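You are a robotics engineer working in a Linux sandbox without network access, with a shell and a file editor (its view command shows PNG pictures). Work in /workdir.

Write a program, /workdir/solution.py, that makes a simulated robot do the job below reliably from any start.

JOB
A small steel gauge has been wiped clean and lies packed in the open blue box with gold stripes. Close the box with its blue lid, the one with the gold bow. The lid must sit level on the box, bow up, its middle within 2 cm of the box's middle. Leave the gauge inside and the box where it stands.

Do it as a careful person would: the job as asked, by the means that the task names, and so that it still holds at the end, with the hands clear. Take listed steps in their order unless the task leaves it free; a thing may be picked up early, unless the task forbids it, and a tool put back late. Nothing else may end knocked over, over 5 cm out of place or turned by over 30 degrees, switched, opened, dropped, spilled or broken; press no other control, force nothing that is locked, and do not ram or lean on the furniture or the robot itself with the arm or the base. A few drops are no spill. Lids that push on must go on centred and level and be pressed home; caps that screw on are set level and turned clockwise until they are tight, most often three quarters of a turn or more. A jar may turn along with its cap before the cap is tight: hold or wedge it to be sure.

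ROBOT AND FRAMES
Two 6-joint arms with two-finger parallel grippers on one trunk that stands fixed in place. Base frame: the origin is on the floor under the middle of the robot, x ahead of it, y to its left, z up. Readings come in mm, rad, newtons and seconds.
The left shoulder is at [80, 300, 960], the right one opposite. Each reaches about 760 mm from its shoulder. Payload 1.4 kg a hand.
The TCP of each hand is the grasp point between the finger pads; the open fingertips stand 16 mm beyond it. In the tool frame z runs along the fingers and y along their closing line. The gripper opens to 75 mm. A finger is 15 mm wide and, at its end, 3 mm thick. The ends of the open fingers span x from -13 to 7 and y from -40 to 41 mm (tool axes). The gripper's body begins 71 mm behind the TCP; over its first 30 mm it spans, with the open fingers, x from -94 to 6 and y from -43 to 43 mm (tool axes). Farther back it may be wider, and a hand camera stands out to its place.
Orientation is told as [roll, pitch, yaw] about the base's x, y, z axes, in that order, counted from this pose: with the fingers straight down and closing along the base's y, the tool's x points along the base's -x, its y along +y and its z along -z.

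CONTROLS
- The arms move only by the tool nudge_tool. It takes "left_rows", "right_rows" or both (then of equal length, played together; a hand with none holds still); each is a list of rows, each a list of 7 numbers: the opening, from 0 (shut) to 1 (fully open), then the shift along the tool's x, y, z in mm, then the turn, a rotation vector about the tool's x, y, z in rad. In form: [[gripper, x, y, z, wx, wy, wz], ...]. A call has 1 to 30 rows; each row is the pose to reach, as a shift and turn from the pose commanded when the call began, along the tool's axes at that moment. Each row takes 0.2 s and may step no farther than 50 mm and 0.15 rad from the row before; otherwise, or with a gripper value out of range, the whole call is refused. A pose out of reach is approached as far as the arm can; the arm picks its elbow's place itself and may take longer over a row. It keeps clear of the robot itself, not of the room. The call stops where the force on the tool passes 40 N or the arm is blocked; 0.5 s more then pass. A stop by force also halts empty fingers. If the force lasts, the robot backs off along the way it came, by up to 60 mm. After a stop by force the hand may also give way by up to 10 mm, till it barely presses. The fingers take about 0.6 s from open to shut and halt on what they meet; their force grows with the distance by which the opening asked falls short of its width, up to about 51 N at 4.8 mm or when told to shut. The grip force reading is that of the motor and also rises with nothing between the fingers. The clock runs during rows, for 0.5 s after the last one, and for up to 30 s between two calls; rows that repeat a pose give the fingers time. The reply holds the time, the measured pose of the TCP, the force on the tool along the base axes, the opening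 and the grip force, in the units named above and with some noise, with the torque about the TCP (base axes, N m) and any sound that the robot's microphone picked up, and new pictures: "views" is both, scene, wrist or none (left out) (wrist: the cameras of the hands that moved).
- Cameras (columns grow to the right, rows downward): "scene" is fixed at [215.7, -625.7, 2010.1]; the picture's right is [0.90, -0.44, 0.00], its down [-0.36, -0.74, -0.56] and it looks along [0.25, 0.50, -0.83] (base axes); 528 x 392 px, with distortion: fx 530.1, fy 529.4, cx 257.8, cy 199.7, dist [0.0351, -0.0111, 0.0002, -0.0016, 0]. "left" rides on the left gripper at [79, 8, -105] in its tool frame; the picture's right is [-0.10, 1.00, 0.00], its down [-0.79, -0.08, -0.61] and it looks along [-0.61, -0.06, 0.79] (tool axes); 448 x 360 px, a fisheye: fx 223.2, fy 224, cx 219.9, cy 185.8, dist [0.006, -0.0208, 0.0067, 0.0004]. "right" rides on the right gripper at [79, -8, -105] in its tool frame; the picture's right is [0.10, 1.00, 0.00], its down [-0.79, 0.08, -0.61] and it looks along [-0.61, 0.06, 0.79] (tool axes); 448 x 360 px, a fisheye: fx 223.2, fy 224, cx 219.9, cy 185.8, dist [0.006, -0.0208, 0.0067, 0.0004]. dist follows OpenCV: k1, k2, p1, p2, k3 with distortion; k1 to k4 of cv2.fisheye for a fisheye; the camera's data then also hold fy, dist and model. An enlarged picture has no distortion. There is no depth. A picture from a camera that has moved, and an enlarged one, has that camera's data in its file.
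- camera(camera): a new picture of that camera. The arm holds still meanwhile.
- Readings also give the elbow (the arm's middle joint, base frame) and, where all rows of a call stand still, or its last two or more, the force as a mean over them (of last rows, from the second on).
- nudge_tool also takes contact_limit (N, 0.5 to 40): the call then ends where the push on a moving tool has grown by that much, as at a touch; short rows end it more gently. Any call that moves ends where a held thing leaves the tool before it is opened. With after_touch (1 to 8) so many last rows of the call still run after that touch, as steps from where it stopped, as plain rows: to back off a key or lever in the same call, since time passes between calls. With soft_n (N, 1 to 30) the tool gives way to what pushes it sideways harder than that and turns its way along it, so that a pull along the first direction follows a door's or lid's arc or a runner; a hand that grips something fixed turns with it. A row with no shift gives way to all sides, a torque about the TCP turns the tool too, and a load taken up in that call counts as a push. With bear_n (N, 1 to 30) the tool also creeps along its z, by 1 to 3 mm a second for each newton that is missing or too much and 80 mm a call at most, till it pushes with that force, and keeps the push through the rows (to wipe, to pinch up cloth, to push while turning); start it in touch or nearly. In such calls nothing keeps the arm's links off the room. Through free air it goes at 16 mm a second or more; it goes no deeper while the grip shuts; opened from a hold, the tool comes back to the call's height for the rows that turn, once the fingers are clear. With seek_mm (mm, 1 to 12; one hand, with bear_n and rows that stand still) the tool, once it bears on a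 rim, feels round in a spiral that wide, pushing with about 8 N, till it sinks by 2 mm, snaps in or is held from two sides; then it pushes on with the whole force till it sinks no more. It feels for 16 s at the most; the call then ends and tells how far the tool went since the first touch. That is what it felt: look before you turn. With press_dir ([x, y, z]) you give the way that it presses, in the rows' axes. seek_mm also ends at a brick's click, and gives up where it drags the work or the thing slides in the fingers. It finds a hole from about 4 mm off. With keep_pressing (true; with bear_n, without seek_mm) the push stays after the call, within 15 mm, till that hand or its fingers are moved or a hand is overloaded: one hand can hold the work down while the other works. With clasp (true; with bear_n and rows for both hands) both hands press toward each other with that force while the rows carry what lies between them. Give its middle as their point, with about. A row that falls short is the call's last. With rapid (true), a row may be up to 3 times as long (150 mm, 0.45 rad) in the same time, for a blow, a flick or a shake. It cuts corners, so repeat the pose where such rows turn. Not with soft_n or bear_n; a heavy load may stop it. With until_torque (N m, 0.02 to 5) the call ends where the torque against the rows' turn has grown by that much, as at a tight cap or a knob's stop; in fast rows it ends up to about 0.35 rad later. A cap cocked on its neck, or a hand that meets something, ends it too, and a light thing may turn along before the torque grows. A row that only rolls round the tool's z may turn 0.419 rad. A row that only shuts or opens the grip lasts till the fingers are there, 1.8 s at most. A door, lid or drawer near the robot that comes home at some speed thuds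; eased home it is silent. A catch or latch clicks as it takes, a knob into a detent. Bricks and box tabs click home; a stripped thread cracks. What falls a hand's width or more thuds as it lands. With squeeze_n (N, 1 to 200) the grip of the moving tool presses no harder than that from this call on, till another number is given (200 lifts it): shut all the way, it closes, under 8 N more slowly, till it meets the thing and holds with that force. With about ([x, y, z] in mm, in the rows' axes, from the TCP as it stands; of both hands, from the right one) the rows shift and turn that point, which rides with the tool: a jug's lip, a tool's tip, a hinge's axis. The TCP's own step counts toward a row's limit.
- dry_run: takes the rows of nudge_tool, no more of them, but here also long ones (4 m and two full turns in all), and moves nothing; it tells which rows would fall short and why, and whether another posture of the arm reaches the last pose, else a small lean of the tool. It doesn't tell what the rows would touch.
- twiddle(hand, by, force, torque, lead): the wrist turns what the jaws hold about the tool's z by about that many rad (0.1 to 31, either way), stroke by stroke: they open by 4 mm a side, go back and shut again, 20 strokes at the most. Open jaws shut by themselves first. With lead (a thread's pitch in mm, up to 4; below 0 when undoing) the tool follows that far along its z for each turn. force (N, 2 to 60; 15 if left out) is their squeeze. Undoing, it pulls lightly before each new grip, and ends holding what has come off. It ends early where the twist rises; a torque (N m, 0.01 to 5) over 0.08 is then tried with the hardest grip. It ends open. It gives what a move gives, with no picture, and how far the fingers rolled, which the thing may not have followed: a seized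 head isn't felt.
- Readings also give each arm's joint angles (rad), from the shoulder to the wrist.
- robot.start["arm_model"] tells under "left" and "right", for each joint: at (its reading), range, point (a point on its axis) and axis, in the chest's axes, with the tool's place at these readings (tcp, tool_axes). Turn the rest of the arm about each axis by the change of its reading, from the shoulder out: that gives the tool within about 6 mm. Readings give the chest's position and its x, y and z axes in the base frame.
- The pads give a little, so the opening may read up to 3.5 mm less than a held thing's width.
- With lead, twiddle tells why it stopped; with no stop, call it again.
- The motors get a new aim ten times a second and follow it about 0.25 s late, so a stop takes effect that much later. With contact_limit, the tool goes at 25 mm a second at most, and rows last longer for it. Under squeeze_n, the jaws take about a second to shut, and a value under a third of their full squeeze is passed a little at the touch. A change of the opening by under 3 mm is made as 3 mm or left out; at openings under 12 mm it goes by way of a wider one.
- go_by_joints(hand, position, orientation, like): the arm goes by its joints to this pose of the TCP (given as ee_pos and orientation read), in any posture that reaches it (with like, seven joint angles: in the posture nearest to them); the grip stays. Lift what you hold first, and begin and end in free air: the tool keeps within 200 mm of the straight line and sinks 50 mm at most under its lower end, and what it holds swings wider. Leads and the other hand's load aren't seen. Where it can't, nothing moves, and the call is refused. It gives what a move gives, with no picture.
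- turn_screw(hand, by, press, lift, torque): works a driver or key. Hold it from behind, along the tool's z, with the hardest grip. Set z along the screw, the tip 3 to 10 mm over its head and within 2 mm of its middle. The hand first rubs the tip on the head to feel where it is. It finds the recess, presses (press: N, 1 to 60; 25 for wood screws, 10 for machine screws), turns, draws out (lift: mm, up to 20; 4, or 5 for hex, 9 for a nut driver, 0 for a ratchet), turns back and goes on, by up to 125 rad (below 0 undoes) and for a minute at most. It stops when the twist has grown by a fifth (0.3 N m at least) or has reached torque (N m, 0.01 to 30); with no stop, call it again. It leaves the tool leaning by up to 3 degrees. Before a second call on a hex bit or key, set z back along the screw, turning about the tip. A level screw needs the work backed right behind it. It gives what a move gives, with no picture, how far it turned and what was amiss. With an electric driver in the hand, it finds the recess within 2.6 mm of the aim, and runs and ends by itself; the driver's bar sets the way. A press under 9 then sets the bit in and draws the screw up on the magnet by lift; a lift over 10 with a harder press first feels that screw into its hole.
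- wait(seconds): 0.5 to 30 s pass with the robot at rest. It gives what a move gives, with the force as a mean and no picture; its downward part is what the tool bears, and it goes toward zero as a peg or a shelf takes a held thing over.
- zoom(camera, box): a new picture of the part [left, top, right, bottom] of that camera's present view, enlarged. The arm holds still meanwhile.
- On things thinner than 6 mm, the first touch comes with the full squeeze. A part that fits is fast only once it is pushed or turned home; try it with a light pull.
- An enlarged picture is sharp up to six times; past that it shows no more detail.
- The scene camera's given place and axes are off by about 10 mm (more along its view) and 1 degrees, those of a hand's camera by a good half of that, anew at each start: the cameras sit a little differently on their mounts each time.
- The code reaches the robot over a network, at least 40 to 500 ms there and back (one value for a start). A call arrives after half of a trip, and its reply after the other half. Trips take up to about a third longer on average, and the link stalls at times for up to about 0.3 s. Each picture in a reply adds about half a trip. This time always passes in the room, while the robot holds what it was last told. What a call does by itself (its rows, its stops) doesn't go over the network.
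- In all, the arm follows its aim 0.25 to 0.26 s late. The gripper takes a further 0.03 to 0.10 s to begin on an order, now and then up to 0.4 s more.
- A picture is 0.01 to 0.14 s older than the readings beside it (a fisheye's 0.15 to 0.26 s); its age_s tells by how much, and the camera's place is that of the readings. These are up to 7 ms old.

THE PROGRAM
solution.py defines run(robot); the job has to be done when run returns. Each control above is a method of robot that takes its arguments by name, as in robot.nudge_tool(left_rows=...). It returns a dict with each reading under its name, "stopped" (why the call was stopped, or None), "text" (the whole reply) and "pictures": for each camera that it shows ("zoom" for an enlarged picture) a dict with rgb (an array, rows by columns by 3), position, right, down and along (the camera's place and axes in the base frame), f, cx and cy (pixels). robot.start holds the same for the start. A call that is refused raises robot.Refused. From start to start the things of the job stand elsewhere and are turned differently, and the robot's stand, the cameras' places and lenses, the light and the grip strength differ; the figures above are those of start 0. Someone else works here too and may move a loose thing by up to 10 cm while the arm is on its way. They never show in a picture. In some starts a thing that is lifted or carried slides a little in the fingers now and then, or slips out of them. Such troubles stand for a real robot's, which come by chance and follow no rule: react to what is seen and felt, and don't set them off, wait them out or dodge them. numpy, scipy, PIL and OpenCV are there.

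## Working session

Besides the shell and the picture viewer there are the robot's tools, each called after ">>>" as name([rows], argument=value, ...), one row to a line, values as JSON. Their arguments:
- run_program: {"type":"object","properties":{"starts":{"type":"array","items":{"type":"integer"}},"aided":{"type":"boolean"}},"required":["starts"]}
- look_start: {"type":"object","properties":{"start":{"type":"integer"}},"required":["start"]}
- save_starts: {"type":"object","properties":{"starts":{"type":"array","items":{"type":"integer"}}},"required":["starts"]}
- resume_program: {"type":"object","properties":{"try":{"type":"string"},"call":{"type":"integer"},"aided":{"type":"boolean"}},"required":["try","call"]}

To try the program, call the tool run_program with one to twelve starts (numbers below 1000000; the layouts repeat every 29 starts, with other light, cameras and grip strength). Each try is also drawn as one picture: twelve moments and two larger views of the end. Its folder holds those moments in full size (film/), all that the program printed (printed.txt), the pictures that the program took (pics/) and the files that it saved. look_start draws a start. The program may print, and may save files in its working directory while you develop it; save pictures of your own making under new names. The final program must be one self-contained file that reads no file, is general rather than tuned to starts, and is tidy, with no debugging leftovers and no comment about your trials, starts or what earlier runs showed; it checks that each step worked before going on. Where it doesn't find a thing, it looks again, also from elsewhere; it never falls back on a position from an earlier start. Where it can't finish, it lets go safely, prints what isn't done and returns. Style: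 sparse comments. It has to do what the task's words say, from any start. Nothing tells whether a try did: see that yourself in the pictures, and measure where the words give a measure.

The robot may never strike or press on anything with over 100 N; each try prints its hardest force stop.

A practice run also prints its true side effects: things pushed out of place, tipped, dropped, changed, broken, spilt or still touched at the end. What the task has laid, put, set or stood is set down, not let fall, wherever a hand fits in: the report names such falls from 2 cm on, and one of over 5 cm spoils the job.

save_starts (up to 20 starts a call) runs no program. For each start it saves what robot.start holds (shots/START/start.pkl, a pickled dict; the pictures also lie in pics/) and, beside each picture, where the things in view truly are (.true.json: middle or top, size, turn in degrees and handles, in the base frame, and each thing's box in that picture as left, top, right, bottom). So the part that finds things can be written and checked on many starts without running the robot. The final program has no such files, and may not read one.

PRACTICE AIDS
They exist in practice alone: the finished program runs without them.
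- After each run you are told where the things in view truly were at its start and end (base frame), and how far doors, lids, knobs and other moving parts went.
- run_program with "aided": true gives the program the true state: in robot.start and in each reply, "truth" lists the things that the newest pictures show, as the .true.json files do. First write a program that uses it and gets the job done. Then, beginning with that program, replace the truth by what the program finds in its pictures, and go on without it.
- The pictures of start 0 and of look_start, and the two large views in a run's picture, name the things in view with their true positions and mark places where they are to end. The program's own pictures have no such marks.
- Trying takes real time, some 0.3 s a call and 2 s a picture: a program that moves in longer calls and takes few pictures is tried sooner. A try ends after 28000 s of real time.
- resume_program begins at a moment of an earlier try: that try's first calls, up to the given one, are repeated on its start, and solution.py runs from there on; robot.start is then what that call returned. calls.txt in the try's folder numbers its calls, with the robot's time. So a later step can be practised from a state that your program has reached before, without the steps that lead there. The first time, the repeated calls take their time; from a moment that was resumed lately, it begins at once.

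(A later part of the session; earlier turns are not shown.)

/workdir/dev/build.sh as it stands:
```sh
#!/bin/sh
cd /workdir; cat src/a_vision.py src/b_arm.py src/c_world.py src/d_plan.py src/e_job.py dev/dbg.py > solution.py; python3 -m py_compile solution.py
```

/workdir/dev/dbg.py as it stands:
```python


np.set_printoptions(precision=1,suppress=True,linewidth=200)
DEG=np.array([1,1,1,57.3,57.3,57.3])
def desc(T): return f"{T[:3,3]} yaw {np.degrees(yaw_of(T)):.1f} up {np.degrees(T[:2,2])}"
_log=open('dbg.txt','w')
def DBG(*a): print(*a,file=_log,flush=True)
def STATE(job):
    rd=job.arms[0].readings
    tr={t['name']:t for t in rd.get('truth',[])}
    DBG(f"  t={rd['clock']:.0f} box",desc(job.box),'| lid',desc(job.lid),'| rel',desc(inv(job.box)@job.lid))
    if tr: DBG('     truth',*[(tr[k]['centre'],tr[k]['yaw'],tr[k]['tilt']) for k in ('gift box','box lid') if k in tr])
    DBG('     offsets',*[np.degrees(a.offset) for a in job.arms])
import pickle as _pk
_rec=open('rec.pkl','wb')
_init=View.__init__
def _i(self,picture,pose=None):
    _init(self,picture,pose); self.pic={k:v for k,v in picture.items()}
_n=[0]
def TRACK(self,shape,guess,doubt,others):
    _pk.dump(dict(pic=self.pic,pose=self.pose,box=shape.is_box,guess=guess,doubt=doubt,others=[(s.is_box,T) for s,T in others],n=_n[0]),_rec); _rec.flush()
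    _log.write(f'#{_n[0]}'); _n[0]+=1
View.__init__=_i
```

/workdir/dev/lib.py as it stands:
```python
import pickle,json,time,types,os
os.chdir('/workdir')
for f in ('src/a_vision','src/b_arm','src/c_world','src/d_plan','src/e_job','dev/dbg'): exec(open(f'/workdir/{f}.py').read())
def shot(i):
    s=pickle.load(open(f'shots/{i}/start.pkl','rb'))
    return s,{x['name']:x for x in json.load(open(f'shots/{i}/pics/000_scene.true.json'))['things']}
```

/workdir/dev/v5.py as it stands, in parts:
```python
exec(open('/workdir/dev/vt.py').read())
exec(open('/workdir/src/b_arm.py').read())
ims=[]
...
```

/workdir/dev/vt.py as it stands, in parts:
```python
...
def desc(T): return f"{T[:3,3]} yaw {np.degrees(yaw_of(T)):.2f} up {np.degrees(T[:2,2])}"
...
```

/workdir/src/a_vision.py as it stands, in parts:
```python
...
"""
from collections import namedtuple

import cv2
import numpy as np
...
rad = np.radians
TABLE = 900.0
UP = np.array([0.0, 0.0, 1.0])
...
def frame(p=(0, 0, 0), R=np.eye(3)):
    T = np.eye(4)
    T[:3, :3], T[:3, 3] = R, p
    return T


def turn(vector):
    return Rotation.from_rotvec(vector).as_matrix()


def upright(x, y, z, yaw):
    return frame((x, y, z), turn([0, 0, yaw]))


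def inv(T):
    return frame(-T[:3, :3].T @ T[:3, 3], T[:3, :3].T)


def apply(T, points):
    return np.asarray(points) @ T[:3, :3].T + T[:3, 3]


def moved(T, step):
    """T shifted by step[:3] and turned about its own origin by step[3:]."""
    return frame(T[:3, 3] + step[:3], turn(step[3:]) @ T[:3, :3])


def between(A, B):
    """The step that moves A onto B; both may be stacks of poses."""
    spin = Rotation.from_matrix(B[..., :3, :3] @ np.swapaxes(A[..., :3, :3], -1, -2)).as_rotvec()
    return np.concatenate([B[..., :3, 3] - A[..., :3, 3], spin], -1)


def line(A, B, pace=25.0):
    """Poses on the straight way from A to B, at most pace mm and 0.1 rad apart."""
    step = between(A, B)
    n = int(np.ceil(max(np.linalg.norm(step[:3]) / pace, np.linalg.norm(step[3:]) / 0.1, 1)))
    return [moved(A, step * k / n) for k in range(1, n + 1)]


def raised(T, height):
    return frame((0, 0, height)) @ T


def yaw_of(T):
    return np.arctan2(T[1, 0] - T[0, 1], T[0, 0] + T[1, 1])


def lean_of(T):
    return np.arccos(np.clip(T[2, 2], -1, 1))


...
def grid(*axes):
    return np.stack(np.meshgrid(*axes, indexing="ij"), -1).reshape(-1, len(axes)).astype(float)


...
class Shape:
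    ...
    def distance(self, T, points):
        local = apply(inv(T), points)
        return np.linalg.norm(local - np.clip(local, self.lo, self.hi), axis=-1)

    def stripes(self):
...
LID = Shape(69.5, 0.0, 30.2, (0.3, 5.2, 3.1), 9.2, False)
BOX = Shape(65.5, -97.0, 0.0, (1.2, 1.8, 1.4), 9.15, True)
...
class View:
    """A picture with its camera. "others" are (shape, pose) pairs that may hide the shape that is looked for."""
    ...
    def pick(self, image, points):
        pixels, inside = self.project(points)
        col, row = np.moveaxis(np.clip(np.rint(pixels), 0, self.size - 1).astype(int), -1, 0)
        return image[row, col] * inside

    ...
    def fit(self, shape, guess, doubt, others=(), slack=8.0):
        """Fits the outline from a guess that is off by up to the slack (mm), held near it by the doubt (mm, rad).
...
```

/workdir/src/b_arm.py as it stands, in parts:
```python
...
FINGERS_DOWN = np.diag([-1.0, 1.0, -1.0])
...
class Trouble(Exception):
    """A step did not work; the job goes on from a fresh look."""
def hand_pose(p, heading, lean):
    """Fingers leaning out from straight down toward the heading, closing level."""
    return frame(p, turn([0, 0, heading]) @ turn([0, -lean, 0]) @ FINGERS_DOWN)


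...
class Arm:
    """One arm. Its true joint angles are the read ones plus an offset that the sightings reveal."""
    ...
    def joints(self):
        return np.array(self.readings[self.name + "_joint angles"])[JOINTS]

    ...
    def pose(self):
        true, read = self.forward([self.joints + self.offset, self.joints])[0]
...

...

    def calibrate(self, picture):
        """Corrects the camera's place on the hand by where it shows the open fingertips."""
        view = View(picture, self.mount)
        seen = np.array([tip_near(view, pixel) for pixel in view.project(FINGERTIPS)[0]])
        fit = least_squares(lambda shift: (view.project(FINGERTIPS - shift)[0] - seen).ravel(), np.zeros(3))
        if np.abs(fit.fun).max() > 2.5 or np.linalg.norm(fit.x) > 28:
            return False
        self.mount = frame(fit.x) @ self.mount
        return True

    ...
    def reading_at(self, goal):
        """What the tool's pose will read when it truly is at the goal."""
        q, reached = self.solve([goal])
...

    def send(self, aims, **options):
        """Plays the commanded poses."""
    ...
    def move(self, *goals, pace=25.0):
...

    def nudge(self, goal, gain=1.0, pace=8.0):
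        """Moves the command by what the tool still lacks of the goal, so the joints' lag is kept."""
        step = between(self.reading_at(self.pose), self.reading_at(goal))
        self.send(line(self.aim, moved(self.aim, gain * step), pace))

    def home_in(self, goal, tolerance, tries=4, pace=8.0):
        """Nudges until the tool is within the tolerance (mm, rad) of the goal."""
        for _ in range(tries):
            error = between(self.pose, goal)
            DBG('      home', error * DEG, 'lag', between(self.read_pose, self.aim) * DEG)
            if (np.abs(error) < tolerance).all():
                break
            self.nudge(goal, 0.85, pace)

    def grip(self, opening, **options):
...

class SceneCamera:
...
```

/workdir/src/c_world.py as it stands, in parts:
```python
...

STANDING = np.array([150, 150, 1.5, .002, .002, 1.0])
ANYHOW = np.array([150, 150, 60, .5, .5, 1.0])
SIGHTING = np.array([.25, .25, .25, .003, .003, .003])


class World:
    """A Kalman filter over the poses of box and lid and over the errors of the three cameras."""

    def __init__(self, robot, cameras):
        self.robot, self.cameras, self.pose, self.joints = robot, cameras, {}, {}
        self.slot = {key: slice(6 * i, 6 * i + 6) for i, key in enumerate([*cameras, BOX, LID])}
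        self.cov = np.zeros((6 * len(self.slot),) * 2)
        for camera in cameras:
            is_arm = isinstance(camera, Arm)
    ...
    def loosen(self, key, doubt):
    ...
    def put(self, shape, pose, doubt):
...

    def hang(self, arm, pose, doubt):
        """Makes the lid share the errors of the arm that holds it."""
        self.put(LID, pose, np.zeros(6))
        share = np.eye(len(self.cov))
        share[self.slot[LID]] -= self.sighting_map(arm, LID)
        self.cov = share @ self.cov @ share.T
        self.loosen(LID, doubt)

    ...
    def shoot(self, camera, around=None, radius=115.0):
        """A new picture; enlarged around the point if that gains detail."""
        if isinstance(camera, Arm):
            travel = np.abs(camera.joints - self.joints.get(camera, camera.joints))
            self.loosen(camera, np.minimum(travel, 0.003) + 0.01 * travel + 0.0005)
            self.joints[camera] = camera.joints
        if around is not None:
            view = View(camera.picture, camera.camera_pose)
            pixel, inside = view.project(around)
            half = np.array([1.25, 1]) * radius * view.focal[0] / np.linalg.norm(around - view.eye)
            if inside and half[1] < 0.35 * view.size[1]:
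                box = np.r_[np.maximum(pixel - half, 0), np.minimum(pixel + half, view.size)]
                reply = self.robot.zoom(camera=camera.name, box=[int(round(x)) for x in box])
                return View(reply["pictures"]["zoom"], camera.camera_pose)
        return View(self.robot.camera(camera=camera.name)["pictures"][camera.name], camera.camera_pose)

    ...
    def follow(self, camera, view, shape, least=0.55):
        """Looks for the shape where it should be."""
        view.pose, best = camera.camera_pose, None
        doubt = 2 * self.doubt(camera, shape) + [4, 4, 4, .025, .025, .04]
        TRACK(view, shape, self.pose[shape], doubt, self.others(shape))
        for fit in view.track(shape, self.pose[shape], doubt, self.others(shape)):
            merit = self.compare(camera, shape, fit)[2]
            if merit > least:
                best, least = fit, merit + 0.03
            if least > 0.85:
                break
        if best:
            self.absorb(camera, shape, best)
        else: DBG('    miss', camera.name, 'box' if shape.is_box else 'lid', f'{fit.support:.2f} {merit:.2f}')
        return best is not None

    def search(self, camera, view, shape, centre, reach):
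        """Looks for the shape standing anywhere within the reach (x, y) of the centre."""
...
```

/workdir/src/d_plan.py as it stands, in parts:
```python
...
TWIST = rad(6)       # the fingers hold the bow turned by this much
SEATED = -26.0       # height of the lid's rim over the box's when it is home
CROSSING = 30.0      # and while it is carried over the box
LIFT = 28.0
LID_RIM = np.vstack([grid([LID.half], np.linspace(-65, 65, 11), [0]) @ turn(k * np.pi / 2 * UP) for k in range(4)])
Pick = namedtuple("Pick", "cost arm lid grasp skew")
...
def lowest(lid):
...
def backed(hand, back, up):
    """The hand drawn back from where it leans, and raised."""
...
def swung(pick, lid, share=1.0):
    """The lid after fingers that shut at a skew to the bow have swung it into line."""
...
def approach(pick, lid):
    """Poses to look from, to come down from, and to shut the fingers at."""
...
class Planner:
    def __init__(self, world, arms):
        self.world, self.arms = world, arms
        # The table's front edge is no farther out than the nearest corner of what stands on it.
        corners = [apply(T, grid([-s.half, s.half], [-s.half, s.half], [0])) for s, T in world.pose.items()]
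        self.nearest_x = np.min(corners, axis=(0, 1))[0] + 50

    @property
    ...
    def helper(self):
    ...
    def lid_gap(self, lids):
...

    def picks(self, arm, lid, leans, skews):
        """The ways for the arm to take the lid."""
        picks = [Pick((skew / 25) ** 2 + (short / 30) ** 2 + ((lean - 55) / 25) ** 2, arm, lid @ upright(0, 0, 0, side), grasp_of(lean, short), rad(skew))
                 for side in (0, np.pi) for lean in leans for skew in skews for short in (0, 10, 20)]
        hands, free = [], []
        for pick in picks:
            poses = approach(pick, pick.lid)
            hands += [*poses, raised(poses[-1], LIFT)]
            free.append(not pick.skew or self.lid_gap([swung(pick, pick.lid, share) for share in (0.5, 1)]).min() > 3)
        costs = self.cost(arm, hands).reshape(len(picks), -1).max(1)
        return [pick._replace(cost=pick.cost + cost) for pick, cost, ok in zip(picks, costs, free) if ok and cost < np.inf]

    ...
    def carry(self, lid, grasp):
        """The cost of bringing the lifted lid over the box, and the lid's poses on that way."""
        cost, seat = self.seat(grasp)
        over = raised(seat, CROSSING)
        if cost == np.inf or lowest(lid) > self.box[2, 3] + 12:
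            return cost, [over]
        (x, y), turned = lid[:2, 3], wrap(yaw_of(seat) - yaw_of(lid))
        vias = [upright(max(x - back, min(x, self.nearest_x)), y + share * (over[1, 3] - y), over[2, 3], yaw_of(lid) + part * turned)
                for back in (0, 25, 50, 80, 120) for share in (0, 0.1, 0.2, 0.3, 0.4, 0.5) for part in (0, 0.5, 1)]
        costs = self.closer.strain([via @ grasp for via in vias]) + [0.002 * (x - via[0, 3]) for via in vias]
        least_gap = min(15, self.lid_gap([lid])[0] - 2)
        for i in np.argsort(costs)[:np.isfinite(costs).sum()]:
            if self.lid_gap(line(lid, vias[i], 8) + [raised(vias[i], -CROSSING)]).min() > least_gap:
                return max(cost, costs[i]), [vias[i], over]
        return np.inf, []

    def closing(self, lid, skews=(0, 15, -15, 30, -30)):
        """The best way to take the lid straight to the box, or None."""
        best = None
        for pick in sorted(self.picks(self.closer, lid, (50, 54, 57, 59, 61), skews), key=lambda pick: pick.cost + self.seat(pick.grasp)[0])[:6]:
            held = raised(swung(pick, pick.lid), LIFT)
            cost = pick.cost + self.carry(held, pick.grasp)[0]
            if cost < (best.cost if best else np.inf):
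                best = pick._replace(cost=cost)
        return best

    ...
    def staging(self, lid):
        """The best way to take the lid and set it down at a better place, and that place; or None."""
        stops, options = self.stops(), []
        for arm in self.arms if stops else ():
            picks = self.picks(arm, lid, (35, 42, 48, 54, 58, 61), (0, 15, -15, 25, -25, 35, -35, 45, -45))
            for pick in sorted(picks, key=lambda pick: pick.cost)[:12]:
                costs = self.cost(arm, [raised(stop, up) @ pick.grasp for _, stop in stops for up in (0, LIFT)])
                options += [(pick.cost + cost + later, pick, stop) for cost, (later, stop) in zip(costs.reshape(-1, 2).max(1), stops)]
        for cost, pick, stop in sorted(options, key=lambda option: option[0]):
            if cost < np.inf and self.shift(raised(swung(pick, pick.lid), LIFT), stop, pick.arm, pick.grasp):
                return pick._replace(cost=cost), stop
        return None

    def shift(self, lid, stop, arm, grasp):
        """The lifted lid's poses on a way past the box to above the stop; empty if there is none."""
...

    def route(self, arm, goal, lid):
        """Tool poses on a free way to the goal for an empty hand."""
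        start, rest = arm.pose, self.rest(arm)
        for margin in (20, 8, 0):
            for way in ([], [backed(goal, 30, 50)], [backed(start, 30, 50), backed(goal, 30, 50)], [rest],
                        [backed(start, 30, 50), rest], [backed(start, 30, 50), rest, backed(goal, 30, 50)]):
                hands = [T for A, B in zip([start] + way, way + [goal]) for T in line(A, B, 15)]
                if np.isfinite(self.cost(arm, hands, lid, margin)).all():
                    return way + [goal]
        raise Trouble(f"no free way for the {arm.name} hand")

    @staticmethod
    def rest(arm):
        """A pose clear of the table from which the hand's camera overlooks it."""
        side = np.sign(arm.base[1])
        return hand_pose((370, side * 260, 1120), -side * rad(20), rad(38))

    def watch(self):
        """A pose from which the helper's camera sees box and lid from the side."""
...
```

```bash
cd /workdir; cp -r src src_013; python3 - <<'E'
import re
def sub(path, old, new, cnt=1):
    s=open(path).read(); assert old in s, (path, old); open(path,'w').write(s.replace(old,new,cnt))
A,B,C,D='src/a_vision.py','src/b_arm.py','src/c_world.py','src/d_plan.py'
sub(A,'''        local = apply(inv(T), points)
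        return np.linalg.norm(local - np.clip(local, self.lo, self.hi), axis=-1)
''','''        """From the shape at pose T; below 0 inside it."""
        beyond = np.abs(apply(inv(T), points) - self.middle) - (self.hi - self.middle)
        return np.linalg.norm(beyond.clip(0), axis=-1) + np.minimum(beyond.max(-1), 0)
''')
sub(B,'''    def nudge(self, goal, gain=1.0, pace=8.0):
        """Moves the command by what the tool still lacks of the goal, so the joints' lag is kept."""
        step = between(self.reading_at(self.pose), self.reading_at(goal))
        self.send(line(self.aim, moved(self.aim, gain * step), pace))
''','''    def nudge(self, goal, gain=1.0, pace=8.0, wiggle=0.0):
        """Moves the command by what the tool still lacks of the goal, so the joints' lag is kept.
        A wiggle, a shrinking level spiral of that radius, frees the joints of their friction at the end."""
        aim = moved(self.aim, gain * between(self.reading_at(self.pose), self.reading_at(goal)))
        spiral = [frame(turn(k * np.pi / 2 * UP) @ [wiggle * (1 - k / 12), 0, 0]) @ aim for k in range(13 if wiggle else 0)]
        self.send(line(self.aim, aim, pace) + spiral)
''')
sub(B,'''            DBG('      home', error * DEG, 'lag', between(self.read_pose, self.aim) * DEG)
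''','')
sub(C,'''    def hang(self, arm, pose, doubt):
        """Makes the lid share the errors of the arm that holds it."""
''','''    def drift(self, arm):
        """An arm's errors change as its joints travel."""
        travel = np.abs(arm.joints - self.joints.get(arm, arm.joints))
        self.loosen(arm, np.minimum(travel, 0.003) + 0.01 * travel + 0.0005)
        self.joints[arm] = arm.joints

    def hang(self, arm, pose, doubt):
        """Makes the lid share the errors of the arm that holds it."""
        self.drift(arm)
''')
sub(C,'''            travel = np.abs(camera.joints - self.joints.get(camera, camera.joints))
            self.loosen(camera, np.minimum(travel, 0.003) + 0.01 * travel + 0.0005)
            self.joints[camera] = camera.joints
''','''            self.drift(camera)
''')
sub(C,'''        """Looks for the shape where it should be."""
        view.pose, best = camera.camera_pose, None
''','''        """Looks for the shape where it should be; returns the merit of the sighting, or 0."""
        view.pose, best, best_merit = camera.camera_pose, None, 0.0
''')
sub(C,'''                best, least = fit, merit + 0.03
''','''                best, best_merit, least = fit, merit, merit + 0.03
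''')
sub(C,'''        return best is not None
''','''        return best_merit

    def follow_all(self, views, shape, least=0.55):
        return max([self.follow(camera, view, shape, least) for camera, view in views.items()])
''')
s=open(C).read().rstrip('\n')+'''

    def search_at_box(self, views):
        """Looks for the lid lying on the box, tipped over its rim or leaning against it."""
        box, last = self.pose[BOX], self.pose[LID]
        guesses, level = [last, raised(squared(last, box), SEATED)], upright(0, 0, 0, yaw_of(inv(box) @ last))
        for eighth in range(8):
            way = turn(eighth * np.pi / 4 * UP)[:, 0]
            for out, height, tilt in [(5, -12, 10), (40, -6, 12), (112, -44, 50)][:3 - eighth % 2]:
                guesses.append(box @ frame(out * way + height * UP, turn(rad(tilt) * np.cross(UP, way))) @ level)
        fits = []
        for camera, view in views.items():
            view.pose = camera.camera_pose
            fits += [view.fit(LID, view.fit(LID, guess, PERCHED, (), 12.0).pose, PERCHED, (), 5.0) for guess in guesses]
        best = max(fits, key=lambda fit: fit.support)
        DBG('    perch', f'{best.support:.2f}', desc(inv(box) @ best.pose), 'guess', divmod([f is best for f in fits].index(True), len(guesses)))
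        if best.support < 0.65:
            return False
        self.put(LID, best.pose, LOOSE)
        return self.follow_all(views, LID, 0.5) > 0
'''
open(C,'w').write(s)
sub(C,'''ANYHOW = np.array([150, 150, 60, .5, .5, 1.0])
''','''NUDGED = np.array([3, 3, 0, 0, 0, .03])
LOOSE = np.array([5, 5, 5, .1, .1, .1])
PERCHED = np.array([20, 20, 12, .12, .12, .2])
''')
sub(C,'''STANDING =''','''SEATED = -26.0  # height of the lid's rim over the box's when it is home
# Doubts about a pose (mm, rad).
STANDING =''')
sub(C,'''class World:''','''def squared(lid, box):
    """The lid's pose centred on the box's rim, in the nearest quarter turn."""
    return box @ upright(0, 0, 0, np.round(yaw_of(inv(box) @ lid) / (np.pi / 2)) * np.pi / 2)


class World:''')
sub(D,'''SEATED = -26.0       # height of the lid's rim over the box's when it is home
CROSSING = 30.0      # and while it is carried over the box
LIFT = 28.0
''','''CROSSING = 30.0      # height of the lid's rim over the box's while it is carried there
LIFT = 26.0
LOOKOUTS = ((370, 260, 1120, -20, 38), (400, 190, 1180, -5, 28), (340, 380, 1150, 5, 35))  # x, y, z, heading, lean
''')
sub(D,'''        self.world, self.arms = world, arms
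        # The table's front edge is no farther out than the nearest corner of what stands on it.
        corners = [apply(T, grid([-s.half, s.half], [-s.half, s.half], [0])) for s, T in world.pose.items()]
        self.nearest_x = np.min(corners, axis=(0, 1))[0] + 50
''','''        self.world, self.arms, self.nearest_x = world, arms, None

    def note_table(self):
        """The nearest corner of what stands on the table at first tells how near the lid may be set down."""
        corners = [apply(T, grid([-s.half, s.half], [-s.half, s.half], [0])) for s, T in self.world.pose.items()]
        self.nearest_x = self.nearest_x or np.min(corners, axis=(0, 1))[0] + 50
''')
sub(D,'''    def picks(self, arm, lid, leans, skews):
        """The ways for the arm to take the lid."""
''','''    def lift(self, lid):
        """How far the lid has to rise to come free."""
        return LIFT if lowest(lid) < TABLE + 20 else self.box[2, 3] + 20 - lowest(lid)

    def picks(self, arm, lid, leans, skews):
        """The ways for the arm to take the lid."""
        if lean_of(lid) > rad(4):
            leans = (*leans, 66, 71)
''')
sub(D,'''raised(poses[-1], LIFT)]''','''raised(poses[-1], self.lift(lid))]''')
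sub(D,'''for share in (0.5, 1)]).min() > 3)''','''for share in (0.5, 1)]).min() > 7)''')
sub(D,'''        if cost == np.inf or lowest(lid) > self.box[2, 3] + 12:''','''        if cost == np.inf or lowest(lid) > self.box[2, 3] + 12 or np.linalg.norm(lid[:2, 3] - over[:2, 3]) < 100:''')
sub(D,'''raised(swung(pick, pick.lid), LIFT)
''','''raised(swung(pick, pick.lid), self.lift(lid))
''')
sub(D,'''self.shift(raised(swung(pick, pick.lid), LIFT), stop''','''self.shift(raised(swung(pick, pick.lid), self.lift(lid)), stop''')
sub(D,'''    def route(self, arm, goal, lid):''','''    def drag(self, lid):
        """The best way to draw the lid toward a stop with fingertips on its top: arm, tool pose and shift; or None."""
        options, least_gap = [], min(12, self.lid_gap([lid])[0] - 2)
        stops = np.array([stop[:3, 3] for _, stop in self.stops()] or [(self.nearest_x, 0, TABLE)])
        for way in turn(rad(np.arange(90, 271, 15))[:, None] * UP)[:, :, 0]:
            length = min(70, (lid[0, 3] - self.nearest_x) / max(-way[0], 1e-6))
            end, touch = frame(length * way) @ lid, apply(lid, LID.high * UP) + 54 * way
            if length < 20 or self.lid_gap(line(lid, end, 10)).min() < least_gap:
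                continue
            for arm, lean in product(self.arms, (40, 50, 60)):
                hand = hand_pose(touch, np.arctan2(*(touch - arm.base)[1::-1]), rad(lean)) @ frame((-7, 0, -16))
                cost = self.cost(arm, [backed(hand, 30, 50), hand, frame(length * way) @ hand]).max()
                options.append((cost + np.linalg.norm(stops - end[:3, 3], axis=1).min() / 60, arm, hand, length * way))
        best = min(options, key=lambda option: option[0], default=(np.inf,))
        return best[1:] if best[0] < np.inf and lean_of(lid) < rad(4) and lowest(lid) < TABLE + 20 else None

    def route(self, arm, goal, lid):''')
sub(D,'''    def rest(arm):
        """A pose clear of the table from which the hand's camera overlooks it."""
        side = np.sign(arm.base[1])
        return hand_pose((370, side * 260, 1120), -side * rad(20), rad(38))
''','''    def rest(arm, lookout=LOOKOUTS[0]):
        """A pose clear of the table from which the hand's camera overlooks it."""
        side, (x, y, z, heading, lean) = np.sign(arm.base[1]), lookout
        return hand_pose((x, side * y, z), side * rad(heading), rad(lean))
''')
sub(A,'''from collections import namedtuple
''','''from collections import namedtuple
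from itertools import product
''')
E
cat > src/e_job.py <<'E'


# ---------------------------------------------------------------- the job

WORKPLACE, WORKPLACE_REACH = (600, 0), (220, 420)
HOVER = 14.0


class Job:
    def __init__(self, robot):
        readings = dict(robot.start)
        self.arms = [Arm(robot, name, readings) for name in ("left", "right")]
        self.scene = SceneCamera(robot)
        self.world = World(robot, [self.scene, *self.arms])
        self.plan = Planner(self.world, self.arms)
        self.holder = self.grasp = None
        self.trail = []

    @property
    def lid(self):
        return self.holder.pose @ inv(self.grasp) if self.holder else self.world.pose[LID]

    @property
    def box(self):
        return self.world.pose[BOX]

    def wake(self):
        for arm in self.arms:
            calibrated = arm.calibrate(View(arm.picture))
            arm.move(raised(arm.pose, 110), Planner.rest(arm), pace=40)
            if not calibrated:
                arm.calibrate(self.world.shoot(arm))
            DBG('calibrate', calibrated, arm.mount[:3, 3])

    def park(self, lookout=LOOKOUTS[0]):
        for arm in self.arms:
            goal = Planner.rest(arm, lookout)
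            if np.linalg.norm(between(arm.pose, goal)[:3]) > 50:
                arm.move(*self.plan.route(arm, goal, self.lid) if self.plan.nearest_x else [goal], pace=35)

    def locate(self, shape, views):
        world, merit = self.world, 0
        if shape in world.pose:
            world.loosen(shape, NUDGED)
            merit = world.follow_all(views, shape)
            if merit > 0.7:
                return True
        for camera, view in views.items():
            if world.search(camera, view, shape, (*WORKPLACE, shape.rest), WORKPLACE_REACH):
                for other in views:
                    if other is not camera:
                        world.follow(other, views[other], shape)
                return True
        return shape is LID and len(world.pose) == 2 and world.search_at_box(views) or merit > 0.62

    def survey(self):
        missing = [LID, BOX]
        for lookout in LOOKOUTS:
            DBG('survey')
            self.park(lookout)
            views = {camera: self.world.shoot(camera) for camera in self.world.cameras}
            missing = [shape for shape in missing if not self.locate(shape, views)]
            if not missing:
                STATE(self)
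                return self.plan.note_table()
        raise Trouble(f"the {'lid' if LID in missing else 'box'} is not in sight")

    def closed(self):
        lid = inv(self.box) @ self.lid
        return np.hypot(*lid[:2, 3]) < 10 and lid[2, 3] < SEATED + 6 and lean_of(lid) < rad(3)

    def close_views(self, cameras):
        middle = (self.lid[:3, 3] + self.box[:3, 3]) / 2
        radius = 110 + np.linalg.norm(middle - self.box[:3, 3])
        return {camera: self.world.shoot(camera, middle - 25 * UP, radius) for camera in cameras}

    def glance(self, arm):
        """Checks from the approaching hand where the lid lies."""
        self.world.loosen(LID, NUDGED)
        if not self.world.follow(arm, self.world.shoot(arm), LID, 0.6):
            raise Trouble("the lid is no longer where it was")

    def drag(self, arm, hand, shift):
        DBG('drag', arm.name, shift, desc(hand))
        touch = inv(self.lid) @ hand
        arm.move(*self.plan.route(arm, backed(hand, 30, 50), self.lid))
        self.glance(arm)
        arm.grip(0.0, squeeze_n=10)
        arm.home_in(raised(self.lid @ touch, 12), [5, 5, 4, .05, .05, .1])
        self.glance(arm)
        arm.nudge(raised(self.lid @ touch, -12), pace=4)
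        DBG('  press', arm.readings[arm.name + '_force'], between(arm.pose, self.lid @ touch)[:3])
        arm.nudge(frame(shift) @ arm.pose, pace=5)
        DBG('  press', arm.readings[arm.name + '_force'])
        self.world.put(LID, frame(shift) @ self.lid, STANDING / 10)
        arm.move(raised(arm.pose, 25), backed(arm.pose, 50, 70), pace=15)
        arm.grip(1.0)

    def take(self, pick):
        arm = pick.arm
        self.world.pose[LID] = pick.lid
        DBG('take', arm.name, f'cost {pick.cost:.2f} lean {np.degrees(np.arccos(-pick.grasp[2,2])):.0f} skew {np.degrees(pick.skew):.0f}')
        arm.move(*self.plan.route(arm, approach(pick, self.lid)[0], self.lid))
        for stage, above, tolerance in ((1, 0, [5, 5, 5, .05, .05, .05]), (2, 3, [3, 3, 2.5, .03, .03, .04]), (2, 0, [4, 4, 3.5, .04, .04, .05])):
            self.glance(arm)
            goal = approach(pick, self.lid)[stage]
            if above:
                arm.nudge(raised(goal, above))
            arm.home_in(goal, tolerance)
        lift = self.plan.lift(self.lid)
        self.holder, self.grasp = arm, pick.grasp
        arm.grip(0.0, squeeze_n=30)
        self.check_hold()
        self.trail = [arm.pose, raised(arm.pose, lift)]
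        arm.home_in(self.trail[-1], [9, 9, 7, .1, .1, .1], 3)
        self.check_hold()

    def check_hold(self, views=None):
        """Measures how the lid lies in the hand."""
        arm, world = self.holder, self.world
        if not 8 < arm.width < 28:
            self.trail = []
            raise Trouble("the lid is not in the hand")
        world.hang(arm, self.lid, LOOSE)
        if not world.follow_all(views or {arm: world.shoot(arm)}, LID):
            world.hang(arm, self.lid, 3 * LOOSE)
            if not world.follow_all(self.close_views(world.cameras), LID):
                raise Trouble("the lid is not seen in the hand")
        self.grasp = inv(world.pose[LID]) @ arm.pose
        DBG('  grasp', self.grasp[:3, 3], Rotation.from_matrix(self.grasp[:3, :3] @ FINGERS_DOWN).as_euler('ZYX', degrees=True), arm.width)

    def measure(self):
        """Sights the held lid and the box together; returns the lid's pose in the box's frame."""
        views = self.close_views([self.holder, self.plan.helper, self.scene])
        self.check_hold(views)
        self.world.loosen(BOX, NUDGED / 3)
        if self.world.follow_all(views, BOX, 0.5) < 0.7:
            if not self.locate(BOX, {camera: self.world.shoot(camera) for camera in self.world.cameras}):
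                raise Trouble("the box is out of sight")
        self.grasp = inv(self.world.pose[LID]) @ self.holder.pose
        STATE(self)
        return inv(self.box) @ self.lid

    def bring(self, lid):
        hand = lid @ self.grasp
        self.trail.append(hand)
        self.holder.nudge(hand, pace=15)
        self.holder.home_in(hand, [6, 6, 5, .03, .03, .05], 2)

    def carry(self):
        for _ in range(5):
            self.measure()
            cost, way = self.plan.carry(self.lid, self.grasp)
            DBG('carry', f'{cost:.2f}', [desc(T) for T in way])
            if cost == np.inf:
                break
            self.bring(way[0])
            if len(way) == 1:
                return
        raise Trouble("no way to carry the lid to the box")

    def put_on(self):
        arm, plan = self.holder, self.plan
        self.carry()
        plan.helper.move(*plan.route(plan.helper, plan.watch(), None))
        for tries in range(16):
            self.measure()
            goal = raised(squared(self.lid, self.box), HOVER)
            error = np.abs(between(self.lid, goal))
            DBG('  align', between(self.lid, goal) * DEG)
            if error[:2].max() > 40:
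                self.carry()
            elif error[:2].max() + BOX.half * error[5] > 1.2 + 0.15 * tries or error[2] > 9 or lean_of(self.lid) > rad(1.5):
                arm.nudge(goal @ self.grasp, np.array([.85, .85, .7, .85, .85, .85]), wiggle=4)
            elif self.slide_on():
                return
        raise Trouble("the lid does not go on")

    def slide_on(self):
        """Lowers the aligned lid. If it lands on the rim, it is worked toward the middle; failing that, lifted again."""
        arm, start = self.holder, self.box
        arm.nudge(raised(arm.pose, start[2, 3] - 12 - self.lid[2, 3]), pace=3)
        for _ in range(4):
            DBG('  down', arm.readings[arm.name + '_force'], 'lag', between(arm.read_pose, arm.aim)[:3])
            lid = self.measure()
            if apply(lid, LID_RIM)[:, 2].max() < -2.5 and np.abs(lid[:2, 3]).max() < 4:
                arm.nudge(raised(arm.pose, SEATED - 2 - lid[2, 3]), pace=4)
                return True
            if np.abs(lid[:2, 3]).max() > 12 or np.linalg.norm(between(start, self.box)[:2]) > 6:
                break
            step = between(self.lid, squared(self.lid, self.box)) * [1, 1, 0, 0, 0, 1] - [0, 0, 3, 0, 0, 0]
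            arm.nudge(moved(self.lid, step) @ self.grasp, wiggle=3.5)
        DBG('  lift')
        arm.home_in(raised(arm.pose, self.plan.lift(self.lid)), [9, 9, 6, .1, .1, .1], 3)
        return False

    def set_aside(self, stop):
        arm = self.holder
        way = self.plan.shift(self.lid, stop, arm, self.grasp)
        if not way:
            raise Trouble("no way to carry the lid past the box")
        for lid in way:
            self.trail.append(lid @ self.grasp)
            arm.nudge(self.trail[-1], pace=15)
            self.check_hold()
        arm.home_in(raised(arm.pose, TABLE - lowest(self.lid)), [8, 8, 3, .1, .1, .1], 3)

    def let_go(self):
        arm = self.holder
        self.world.put(LID, self.lid, LOOSE)
        self.holder, self.trail = None, []
        arm.grip(1.0)
        arm.move(backed(arm.pose, 20, 35), backed(arm.pose, 70, 70), pace=15)

    def give_up_hold(self):
        """Takes a lid that is still held back along its way, and lets go of it where it lay."""
        while self.trail:
            self.holder.home_in(self.trail.pop(), [8, 8, 5, .1, .1, .1], 3)
        if self.holder:
            self.let_go()

    def inspect(self):
        views = self.close_views(self.world.cameras)
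        self.world.loosen(BOX, NUDGED)
        self.world.follow_all(views, BOX, 0.5)
        self.world.search_at_box(views)
        DBG('inspect')
        STATE(self)

    def advance(self):
        """Takes the lid to the box, or first to a place from which it can be taken there."""
        direct, staged = self.plan.closing(self.lid), self.plan.staging(self.lid)
        if direct and (not staged or direct.cost < staged[0].cost + 0.5):
            self.take(direct)
            self.put_on()
            self.let_go()
            self.inspect()
        elif staged:
            self.take(staged[0])
            self.set_aside(staged[1])
            self.let_go()
        elif drag := self.plan.drag(self.lid):
            self.drag(*drag)
        else:
            raise Trouble("no hand can take the lid where it lies")


def run(robot):
    job, attempts = Job(robot), 10
    job.wake()
    for attempt in range(attempts + 1):
        try:
            job.give_up_hold()
            job.survey()
            if job.closed():
                print("The box is closed.")
                return
            if attempt < attempts:
                job.advance()
        except (Trouble, robot.Refused) as trouble:
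            DBG('TROUBLE', trouble)
            print("Setback:", trouble)
    print("Not done: the lid is not on the box.")
E
python3 - <<'E'
def sub(path, old, new, cnt=1):
    s=open(path).read(); assert old in s, (path, old); open(path,'w').write(s.replace(old,new,cnt))
sub('/workdir/src/b_arm.py','''    def calibrate(self, picture):
        """Corrects the camera's place on the hand by where it shows the open fingertips."""
        view = View(picture, self.mount)
''','''    def calibrate(self, view):
        """Corrects the camera's place on the hand by where it shows the open fingertips."""
        view.pose = self.mount
''')
E
cat > dev/p1.py <<'E'
exec(open('/workdir/dev/lib.py').read())
import sys
def pd(p): 
    if p is None: return None
    return f"{p.arm.name[0]} c={p.cost:.2f} lean={np.degrees(np.arccos(-p.grasp[2,2])):.0f} x={p.grasp[0,3]:.0f} skew={np.degrees(p.skew):.0f}"
for i in map(int,sys.argv[1:]) if sys.argv[1:] else range(29):
    s,d=shot(i); r=types.SimpleNamespace(start=s)
    arms=[Arm(r,n,dict(s)) for n in ('left','right')]; w=World(r,arms)
    w.pose[BOX]=upright(*d['gift box']['centre'][:2],997,0); w.pose[LID]=lid=upright(*d['box lid']['centre'][:2],900,rad(d['box lid']['yaw']))
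    P=Planner(w,arms); P.note_table(); t0=time.time()
    c=P.closing(lid); st=P.staging(lid)
    print(i,'direct',pd(c),'| stage',(pd(st[0]),pd(P.closing(st[1]))) if st else None,f'{time.time()-t0:.1f}s')
    if not c and not st:
        g=P.drag(lid); l2=frame(g[2])@lid; st=P.staging(l2); print('   drag',g[0].name,desc(g[1]),g[2],'then',pd(P.closing(l2)),st and pd(st[0]))
print([P.cost(arms[0],[P.rest(arms[0],l)]) for l in LOOKOUTS])
E
dev/build.sh; python3 dev/p1.py
```

```text
0 direct l c=0.98 lean=61 x=-16 skew=15 | stage ('l c=0.91 lean=61 x=-16 skew=15', 'l c=0.34 lean=61 x=-16 skew=0') 3.3s
1 direct l c=1.58 lean=61 x=-6 skew=-30 | stage ('r c=0.00 lean=54 x=-5 skew=0', 'l c=0.01 lean=57 x=-5 skew=0') 2.7s
2 direct l c=0.67 lean=61 x=-16 skew=-15 | stage ('r c=0.00 lean=54 x=-5 skew=0', 'l c=0.02 lean=57 x=-5 skew=0') 2.9s
3 direct l c=0.02 lean=57 x=-5 skew=0 | stage ('l c=0.02 lean=58 x=-6 skew=0', 'l c=0.00 lean=54 x=-5 skew=0') 3.6s
4 direct l c=1.45 lean=57 x=-5 skew=30 | stage ('r c=0.37 lean=58 x=-6 skew=-15', 'l c=0.01 lean=57 x=-5 skew=0') 2.9s
5 direct l c=0.74 lean=61 x=-16 skew=0 | stage ('r c=0.00 lean=54 x=-5 skew=0', 'l c=0.29 lean=61 x=-16 skew=0') 3.7s
6 direct l c=0.03 lean=59 x=-6 skew=0 | stage ('r c=0.00 lean=54 x=-5 skew=0', 'l c=0.02 lean=57 x=-5 skew=0') 3.3s
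7 direct l c=1.61 lean=61 x=-26 skew=15 | stage ('r c=0.43 lean=61 x=-6 skew=15', 'l c=0.12 lean=61 x=-6 skew=0') 2.3s
8 direct l c=0.81 lean=61 x=-16 skew=-15 | stage ('r c=0.00 lean=54 x=-5 skew=0', 'l c=0.03 lean=59 x=-6 skew=0') 2.6s
9 direct l c=0.44 lean=61 x=-6 skew=-15 | stage ('r c=0.00 lean=54 x=-5 skew=0', 'l c=0.01 lean=57 x=-5 skew=0') 2.5s
10 direct None | stage ('r c=0.10 lean=54 x=-5 skew=0', 'l c=0.41 lean=61 x=-16 skew=0') 2.2s
11 direct l c=0.38 lean=57 x=-5 skew=-15 | stage ('r c=0.00 lean=54 x=-5 skew=0', 'l c=0.00 lean=54 x=-5 skew=0') 2.6s
12 direct l c=0.64 lean=61 x=-16 skew=-15 | stage ('r c=0.00 lean=54 x=-5 skew=0', 'l c=0.09 lean=61 x=-6 skew=0') 2.7s
13 direct None | stage ('r c=0.16 lean=54 x=-5 skew=0', 'l c=0.55 lean=61 x=-16 skew=0') 2.3s
14 direct None | stage ('r c=0.00 lean=54 x=-5 skew=0', 'l c=0.00 lean=54 x=-5 skew=0') 2.1s
15 direct l c=0.00 lean=54 x=-5 skew=0 | stage ('l c=0.00 lean=54 x=-5 skew=0', 'l c=0.00 lean=54 x=-5 skew=0') 2.3s
16 direct l c=2.47 lean=61 x=-6 skew=-30 | stage ('r c=0.00 lean=54 x=-5 skew=0', 'l c=0.00 lean=54 x=-5 skew=0') 1.4s
17 direct None | stage ('r c=0.00 lean=54 x=-5 skew=0', 'l c=0.03 lean=59 x=-6 skew=0') 1.3s
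18 direct l c=0.20 lean=61 x=-6 skew=0 | stage ('l c=0.01 lean=54 x=-5 skew=0', 'l c=0.20 lean=61 x=-6 skew=0') 1.9s
19 direct l c=1.71 lean=61 x=-6 skew=-30 | stage ('r c=0.00 lean=54 x=-5 skew=0', 'l c=0.01 lean=57 x=-5 skew=0') 1.5s
20 direct None | stage ('r c=0.37 lean=54 x=-5 skew=15', 'l c=0.37 lean=61 x=-16 skew=0') 1.4s
21 direct None | stage ('r c=0.00 lean=54 x=-5 skew=0', 'l c=0.11 lean=61 x=-6 skew=0') 1.8s
22 direct l c=0.38 lean=61 x=-16 skew=0 | stage ('r c=0.36 lean=54 x=-5 skew=15', 'l c=0.01 lean=54 x=-5 skew=0') 2.6s
23 direct l c=1.26 lean=61 x=-16 skew=-15 | stage ('r c=0.00 lean=54 x=-5 skew=0', 'l c=0.52 lean=61 x=-6 skew=0') 3.2s
24 direct None | stage ('r c=3.95 lean=61 x=-16 skew=-45', 'l c=0.42 lean=61 x=-16 skew=0') 2.5s
25 direct l c=0.11 lean=61 x=-6 skew=0 | stage ('r c=0.04 lean=58 x=-6 skew=0', 'l c=0.15 lean=61 x=-6 skew=0') 2.5s
26 direct l c=0.51 lean=61 x=-16 skew=0 | stage ('l c=0.38 lean=61 x=-16 skew=0', 'l c=0.36 lean=61 x=-16 skew=0') 1.7s
27 direct l c=0.47 lean=61 x=-6 skew=15 | stage ('l c=0.47 lean=61 x=-6 skew=15', 'l c=0.03 lean=59 x=-6 skew=0') 1.7s
28 direct l c=1.30 lean=61 x=-26 skew=-15 | stage ('r c=0.00 lean=54 x=-5 skew=0', 'l c=0.20 lean=61 x=-6 skew=0') 3.0s
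[array([0.]), array([inf]), array([0.4])]
```

```bash
cd /workdir; python3 - <<'E'
def sub(path, old, new, cnt=1):
    s=open(path).read(); assert old in s, (path, old); open(path,'w').write(s.replace(old,new,cnt))
sub('src/d_plan.py','(400, 190, 1180, -5, 28), (340, 380, 1150, 5, 35)','(380, 180, 1130, -5, 36), (350, 370, 1130, 5, 40)')
sub('src/e_job.py','''        elif staged:
            self.take(staged[0])
            self.set_aside(staged[1])
            self.let_go()
        elif drag := self.plan.drag(self.lid):
            self.drag(*drag)
''','''        elif drag and (not staged or staged[0].cost > 2.5 + self.drags):
            self.drags += 1
            self.drag(*drag)
        elif staged:
            self.take(staged[0])
            self.set_aside(staged[1])
            self.let_go()
''')
sub('src/e_job.py','''        direct, staged = self.plan.closing(self.lid), self.plan.staging(self.lid)
''','''        direct, staged, drag = self.plan.closing(self.lid), self.plan.staging(self.lid), self.plan.drag(self.lid)
''')
sub('src/e_job.py','''        self.trail = []

    @property''','''        self.trail, self.drags = [], 0

    @property''')
sub('dev/p1.py','if not c and not st:','if 1:')
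E
dev/build.sh; python3 dev/p1.py 24 0
cat > dev/s.sh <<'E'
#!/bin/sh
# compact view of a run's log: s.sh RUN [width]
python3 - "$@" <<'P'
import sys,re
w=int(sys.argv[2]) if len(sys.argv)>2 else 170
out=[];acc=''
for l in open(f'/workdir/runs/{sys.argv[1]}/dbg.txt'):
    l=l.rstrip()
    m=re.match(r'(#\d+)? +see (\w)\w+ (\w)\w+ [\d.]+ ([\d.-]+)',l)
    if m: acc+=f' {m[2]}{m[3]}{m[4][1:]}'; continue
    m=re.match(r'(#\d+)? +miss (\w)\w+ (\w)',l)
    if m: acc+=f' {m[2]}{m[3]}-{m[1]}'; continue
    if 'offsets' in l or 'calibrate True' in l: continue
    m=re.match(r' +t=(\d+) box (\[.*?\]) yaw (\S+) .*\| rel (.*)',l)
    if m: out.append(f' t={m[1]} box {m[2]} rel {m[4]}'); continue
    m=re.match(r' +truth \(\[(.*?)\], (.*?), (.*?)\) \(\[(.*?)\], (.*?), (.*?)\)',l)
    if m:
        b=[float(x) for x in m[1].split(',')]; d=[float(x) for x in m[4].split(',')]
        out[-1]+=f' || box {b[0]:.0f},{b[1]:.0f} y{float(m[2]):.0f} rel {d[0]-b[0]:.0f},{d[1]-b[1]:.0f},{d[2]-1023:.0f} y{float(m[5]):.0f} t{m[6]}'; continue
    if 'truth' in l: continue
    if 'grasp' in l: l+=acc; acc=''
    elif acc and not l.startswith('  align'): out.append('   '+acc); acc=''
    out.append(l)
print('\n'.join(re.sub(r'(?<=\S) +',' ',x).replace('[ ','[')[:w] for x in out))
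P
E
```

```text
24 direct None | stage ('r c=3.95 lean=61 x=-16 skew=-45', 'l c=0.42 lean=61 x=-16 skew=0') 2.4s
   drag left [585.   24.6 945.8] yaw -27.7 up [ 38.9 -20.4] [-26.5  -7.1   0. ] then None r c=2.26 lean=61 x=-6 skew=-35
0 direct l c=0.98 lean=61 x=-16 skew=15 | stage ('l c=0.91 lean=61 x=-16 skew=15', 'l c=0.34 lean=61 x=-16 skew=0') 3.1s
   drag left [567.4 -39.5 945.8] yaw -33.8 up [ 36.5 -24.4] [-28.5  28.5   0. ] then l c=0.48 lean=61 x=-6 skew=15 l c=0.40 lean=58 x=-6 skew=15
[array([0.]), array([0.1]), array([0.])]
```

>>> run_program(starts=[13,24,7,26], aided=true)

```text
start 13: the program ran to its end; ended at 134 s after 82 calls; force stops 0; side effects: none; picture: runs/015_start13/film.png
truly, at the start (base frame, mm): box lid middle [629.0, -59.0, 926.0], turned -144.0 degrees; gift box middle [676.0, 150.0, 948.0], turned 90.0 degrees; lobe gauge middle [665.0, 150.0, 907.0], turned 90.0 degrees; resin pendant middle [786.0, -140.0, 902.0], turned 90.0 degrees; composing table bead cupboard door middle [524.0, 325.0, 485.0], turned to 0.0 degrees (shut 0.0, open 105.0); round-nose pliers middle [800.0, 310.0, 905.0], turned -175.0 degrees; round-nose pliers moving handle middle [822.0, 285.0, 905.0], turned to 5.0 degrees (shut 0.0, open 30.0); composing table cord cupboard door middle [524.0, -225.0, 485.0], turned to 0.0 degrees (shut 0.0, open 105.0); flat-nose pliers moving handle middle [814.0, 200.0, 905.0], turned to 5.0 degrees (shut 0.0, open 30.0); flat-nose pliers middle [804.0, 228.0, 905.0], turned 170.0 degrees; dice keyring middle [826.0, -322.0, 909.0], turned 83.0 degrees
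truly, at the end (base frame, mm): box lid middle [677.0, 149.0, 997.0], turned 179.0 degrees; gift box middle [676.0, 150.0, 948.0], turned 90.0 degrees
truly, parts that move: composing table bead cupboard door turns from 0 (shut) to 105 (open) degrees: 0 at the start, 0 to 0 on the way, 0 at the end; round-nose pliers moving handle turns from 0 (shut) to 30 (open) degrees: 5 at the start, 5 to 5 on the way, 5 at the end; composing table cord cupboard door turns from 0 (shut) to 105 (open) degrees: 0 at the start, 0 to 0 on the way, 0 at the end; flat-nose pliers moving handle turns from 0 (shut) to 30 (open) degrees: 5 at the start, 5 to 5 on the way, 5 at the end; bead scale tare key slides from 0 (shut) to 3 (open) mm: -0 at the start, -0 to -0 on the way, -0 at the end
The box is closed.

start 24: the program ran to its end; ended at 194 s after 117 calls; force stops 0; side effects: none; picture: runs/015_start24/film.png
truly, at the start (base frame, mm): box lid middle [644.0, 35.0, 926.0], turned 92.0 degrees; gift box middle [633.0, 200.0, 948.0], turned 90.0 degrees; lobe gauge middle [622.0, 200.0, 907.0], turned 90.0 degrees; flat-nose pliers moving handle middle [771.0, 250.0, 905.0], turned to 5.0 degrees (shut 0.0, open 30.0); flat-nose pliers middle [761.0, 278.0, 905.0], turned 170.0 degrees; round-nose pliers moving handle middle [779.0, 335.0, 905.0], turned to 5.0 degrees (shut 0.0, open 30.0); round-nose pliers middle [757.0, 360.0, 905.0], turned -175.0 degrees; swivel clasp middle [779.0, -334.0, 903.0], turned 84.0 degrees; dice keyring middle [776.0, -272.0, 909.0], turned 83.0 degrees; resin pendant middle [743.0, -90.0, 902.0], turned 90.0 degrees; flower charm middle [779.0, -396.0, 904.0], turned 89.0 degrees; resin bear keyring middle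 [782.0, -210.0, 915.0], turned 83.0 degrees; composing table bead cupboard door middle [474.0, 375.0, 485.0], turned to 0.0 degrees (shut 0.0, open 105.0); composing table cord cupboard door middle [474.0, -175.0, 485.0], turned to 0.0 degrees (shut 0.0, open 105.0); star charm middle [779.0, -458.0, 904.0], turned 99.0 degrees
truly, at the end (base frame, mm): box lid middle [632.0, 201.0, 997.0], turned -1.0 degrees; gift box middle [632.0, 201.0, 948.0], turned 89.0 degrees
truly, parts that move: flat-nose pliers moving handle turns from 0 (shut) to 30 (open) degrees: 5 at the start, 5 to 5 on the way, 5 at the end; round-nose pliers moving handle turns from 0 (shut) to 30 (open) degrees: 5 at the start, 5 to 5 on the way, 5 at the end; composing table bead cupboard door turns from 0 (shut) to 105 (open) degrees: 0 at the start, 0 to 0 on the way, 0 at the end; composing table cord cupboard door turns from 0 (shut) to 105 (open) degrees: 0 at the start, 0 to 0 on the way, 0 at the end; bead scale tare key slides from 0 (shut) to 3 (open) mm: -0 at the start, -0 to -0 on the way, -0 at the end
The box is closed.

start 7: the program ran to its end; ended at 187 s after 110 calls; force stops 0; side effects: none; picture: runs/015_start7/film.png
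truly, at the start (base frame, mm): box lid middle [608.0, -155.0, 926.0], turned -59.0 degrees; gift box middle [644.0, 150.0, 948.0], turned 90.0 degrees; lobe gauge middle [633.0, 150.0, 907.0], turned 90.0 degrees; resin pendant middle [754.0, -140.0, 902.0], turned 90.0 degrees; round-nose pliers middle [768.0, 310.0, 905.0], turned -175.0 degrees; round-nose pliers moving handle middle [790.0, 285.0, 905.0], turned to 5.0 degrees (shut 0.0, open 30.0); flat-nose pliers middle [772.0, 228.0, 905.0], turned 170.0 degrees; flat-nose pliers moving handle middle [782.0, 200.0, 905.0], turned to 5.0 degrees (shut 0.0, open 30.0); dice keyring middle [776.0, -322.0, 909.0], turned 83.0 degrees; resin bear keyring middle [782.0, -260.0, 915.0], turned 83.0 degrees; composing table bead cupboard door middle [474.0, 325.0, 485.0], turned to 0.0 degrees (shut 0.0, open 105.0); composing table cord cupboard door middle [474.0, -225.0, 485.0], turned to 0.0 degrees (shut 0.0, open 105.0); flower charm middle [779.0, -446.0, 904.0], turned 89.0 degrees; star charm middle [779.0, -508.0, 904.0], turned 99.0 degrees
truly, at the end (base frame, mm): box lid middle [640.0, 150.0, 997.0], turned 0.0 degrees; gift box middle [639.0, 151.0, 948.0], turned 90.0 degrees
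truly, parts that move: round-nose pliers moving handle turns from 0 (shut) to 30 (open) degrees: 5 at the start, 5 to 5 on the way, 5 at the end; flat-nose pliers moving handle turns from 0 (shut) to 30 (open) degrees: 5 at the start, 5 to 5 on the way, 5 at the end; composing table bead cupboard door turns from 0 (shut) to 105 (open) degrees: 0 at the start, 0 to 0 on the way, 0 at the end; composing table cord cupboard door turns from 0 (shut) to 105 (open) degrees: 0 at the start, 0 to 0 on the way, 0 at the end
The box is closed.

start 26: the program ran to its end; ended at 98 s after 62 calls; force stops 0; side effects: none; picture: runs/015_start26/film.png
truly, at the start (base frame, mm): box lid middle [618.0, -96.0, 926.0], turned 128.0 degrees; gift box middle [680.0, 184.0, 948.0], turned 90.0 degrees; dice keyring middle [776.0, -322.0, 909.0], turned 83.0 degrees; swivel clasp middle [779.0, -384.0, 903.0], turned 84.0 degrees; resin bear keyring middle [782.0, -260.0, 915.0], turned 83.0 degrees; composing table bead cupboard door middle [474.0, 325.0, 485.0], turned to 0.0 degrees (shut 0.0, open 105.0); composing table cord cupboard door middle [474.0, -225.0, 485.0], turned to 0.0 degrees (shut 0.0, open 105.0); flower charm middle [779.0, -446.0, 904.0], turned 89.0 degrees; flat-nose pliers moving handle middle [818.0, 234.0, 905.0], turned to 5.0 degrees (shut 0.0, open 30.0); flat-nose pliers middle [808.0, 262.0, 905.0], turned 170.0 degrees; round-nose pliers moving handle middle [826.0, 319.0, 905.0], turned to 5.0 degrees (shut 0.0, open 30.0); round-nose pliers middle [804.0, 344.0, 905.0], turned -175.0 degrees; resin pendant middle [790.0, -106.0, 902.0], turned 90.0 degrees; star charm middle [779.0, -508.0, 904.0], turned 99.0 degrees
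truly, at the end (base frame, mm): box lid middle [681.0, 184.0, 997.0], turned 179.0 degrees; gift box middle [680.0, 184.0, 948.0], turned 89.0 degrees
truly, parts that move: composing table bead cupboard door turns from 0 (shut) to 105 (open) degrees: 0 at the start, 0 to 0 on the way, 0 at the end; composing table cord cupboard door turns from 0 (shut) to 105 (open) degrees: 0 at the start, 0 to 0 on the way, 0 at the end; flat-nose pliers moving handle turns from 0 (shut) to 30 (open) degrees: 5 at the start, 5 to 5 on the way, 5 at the end; round-nose pliers moving handle turns from 0 (shut) to 30 (open) degrees: 5 at the start, 5 to 5 on the way, 5 at the end
The box is closed.
```

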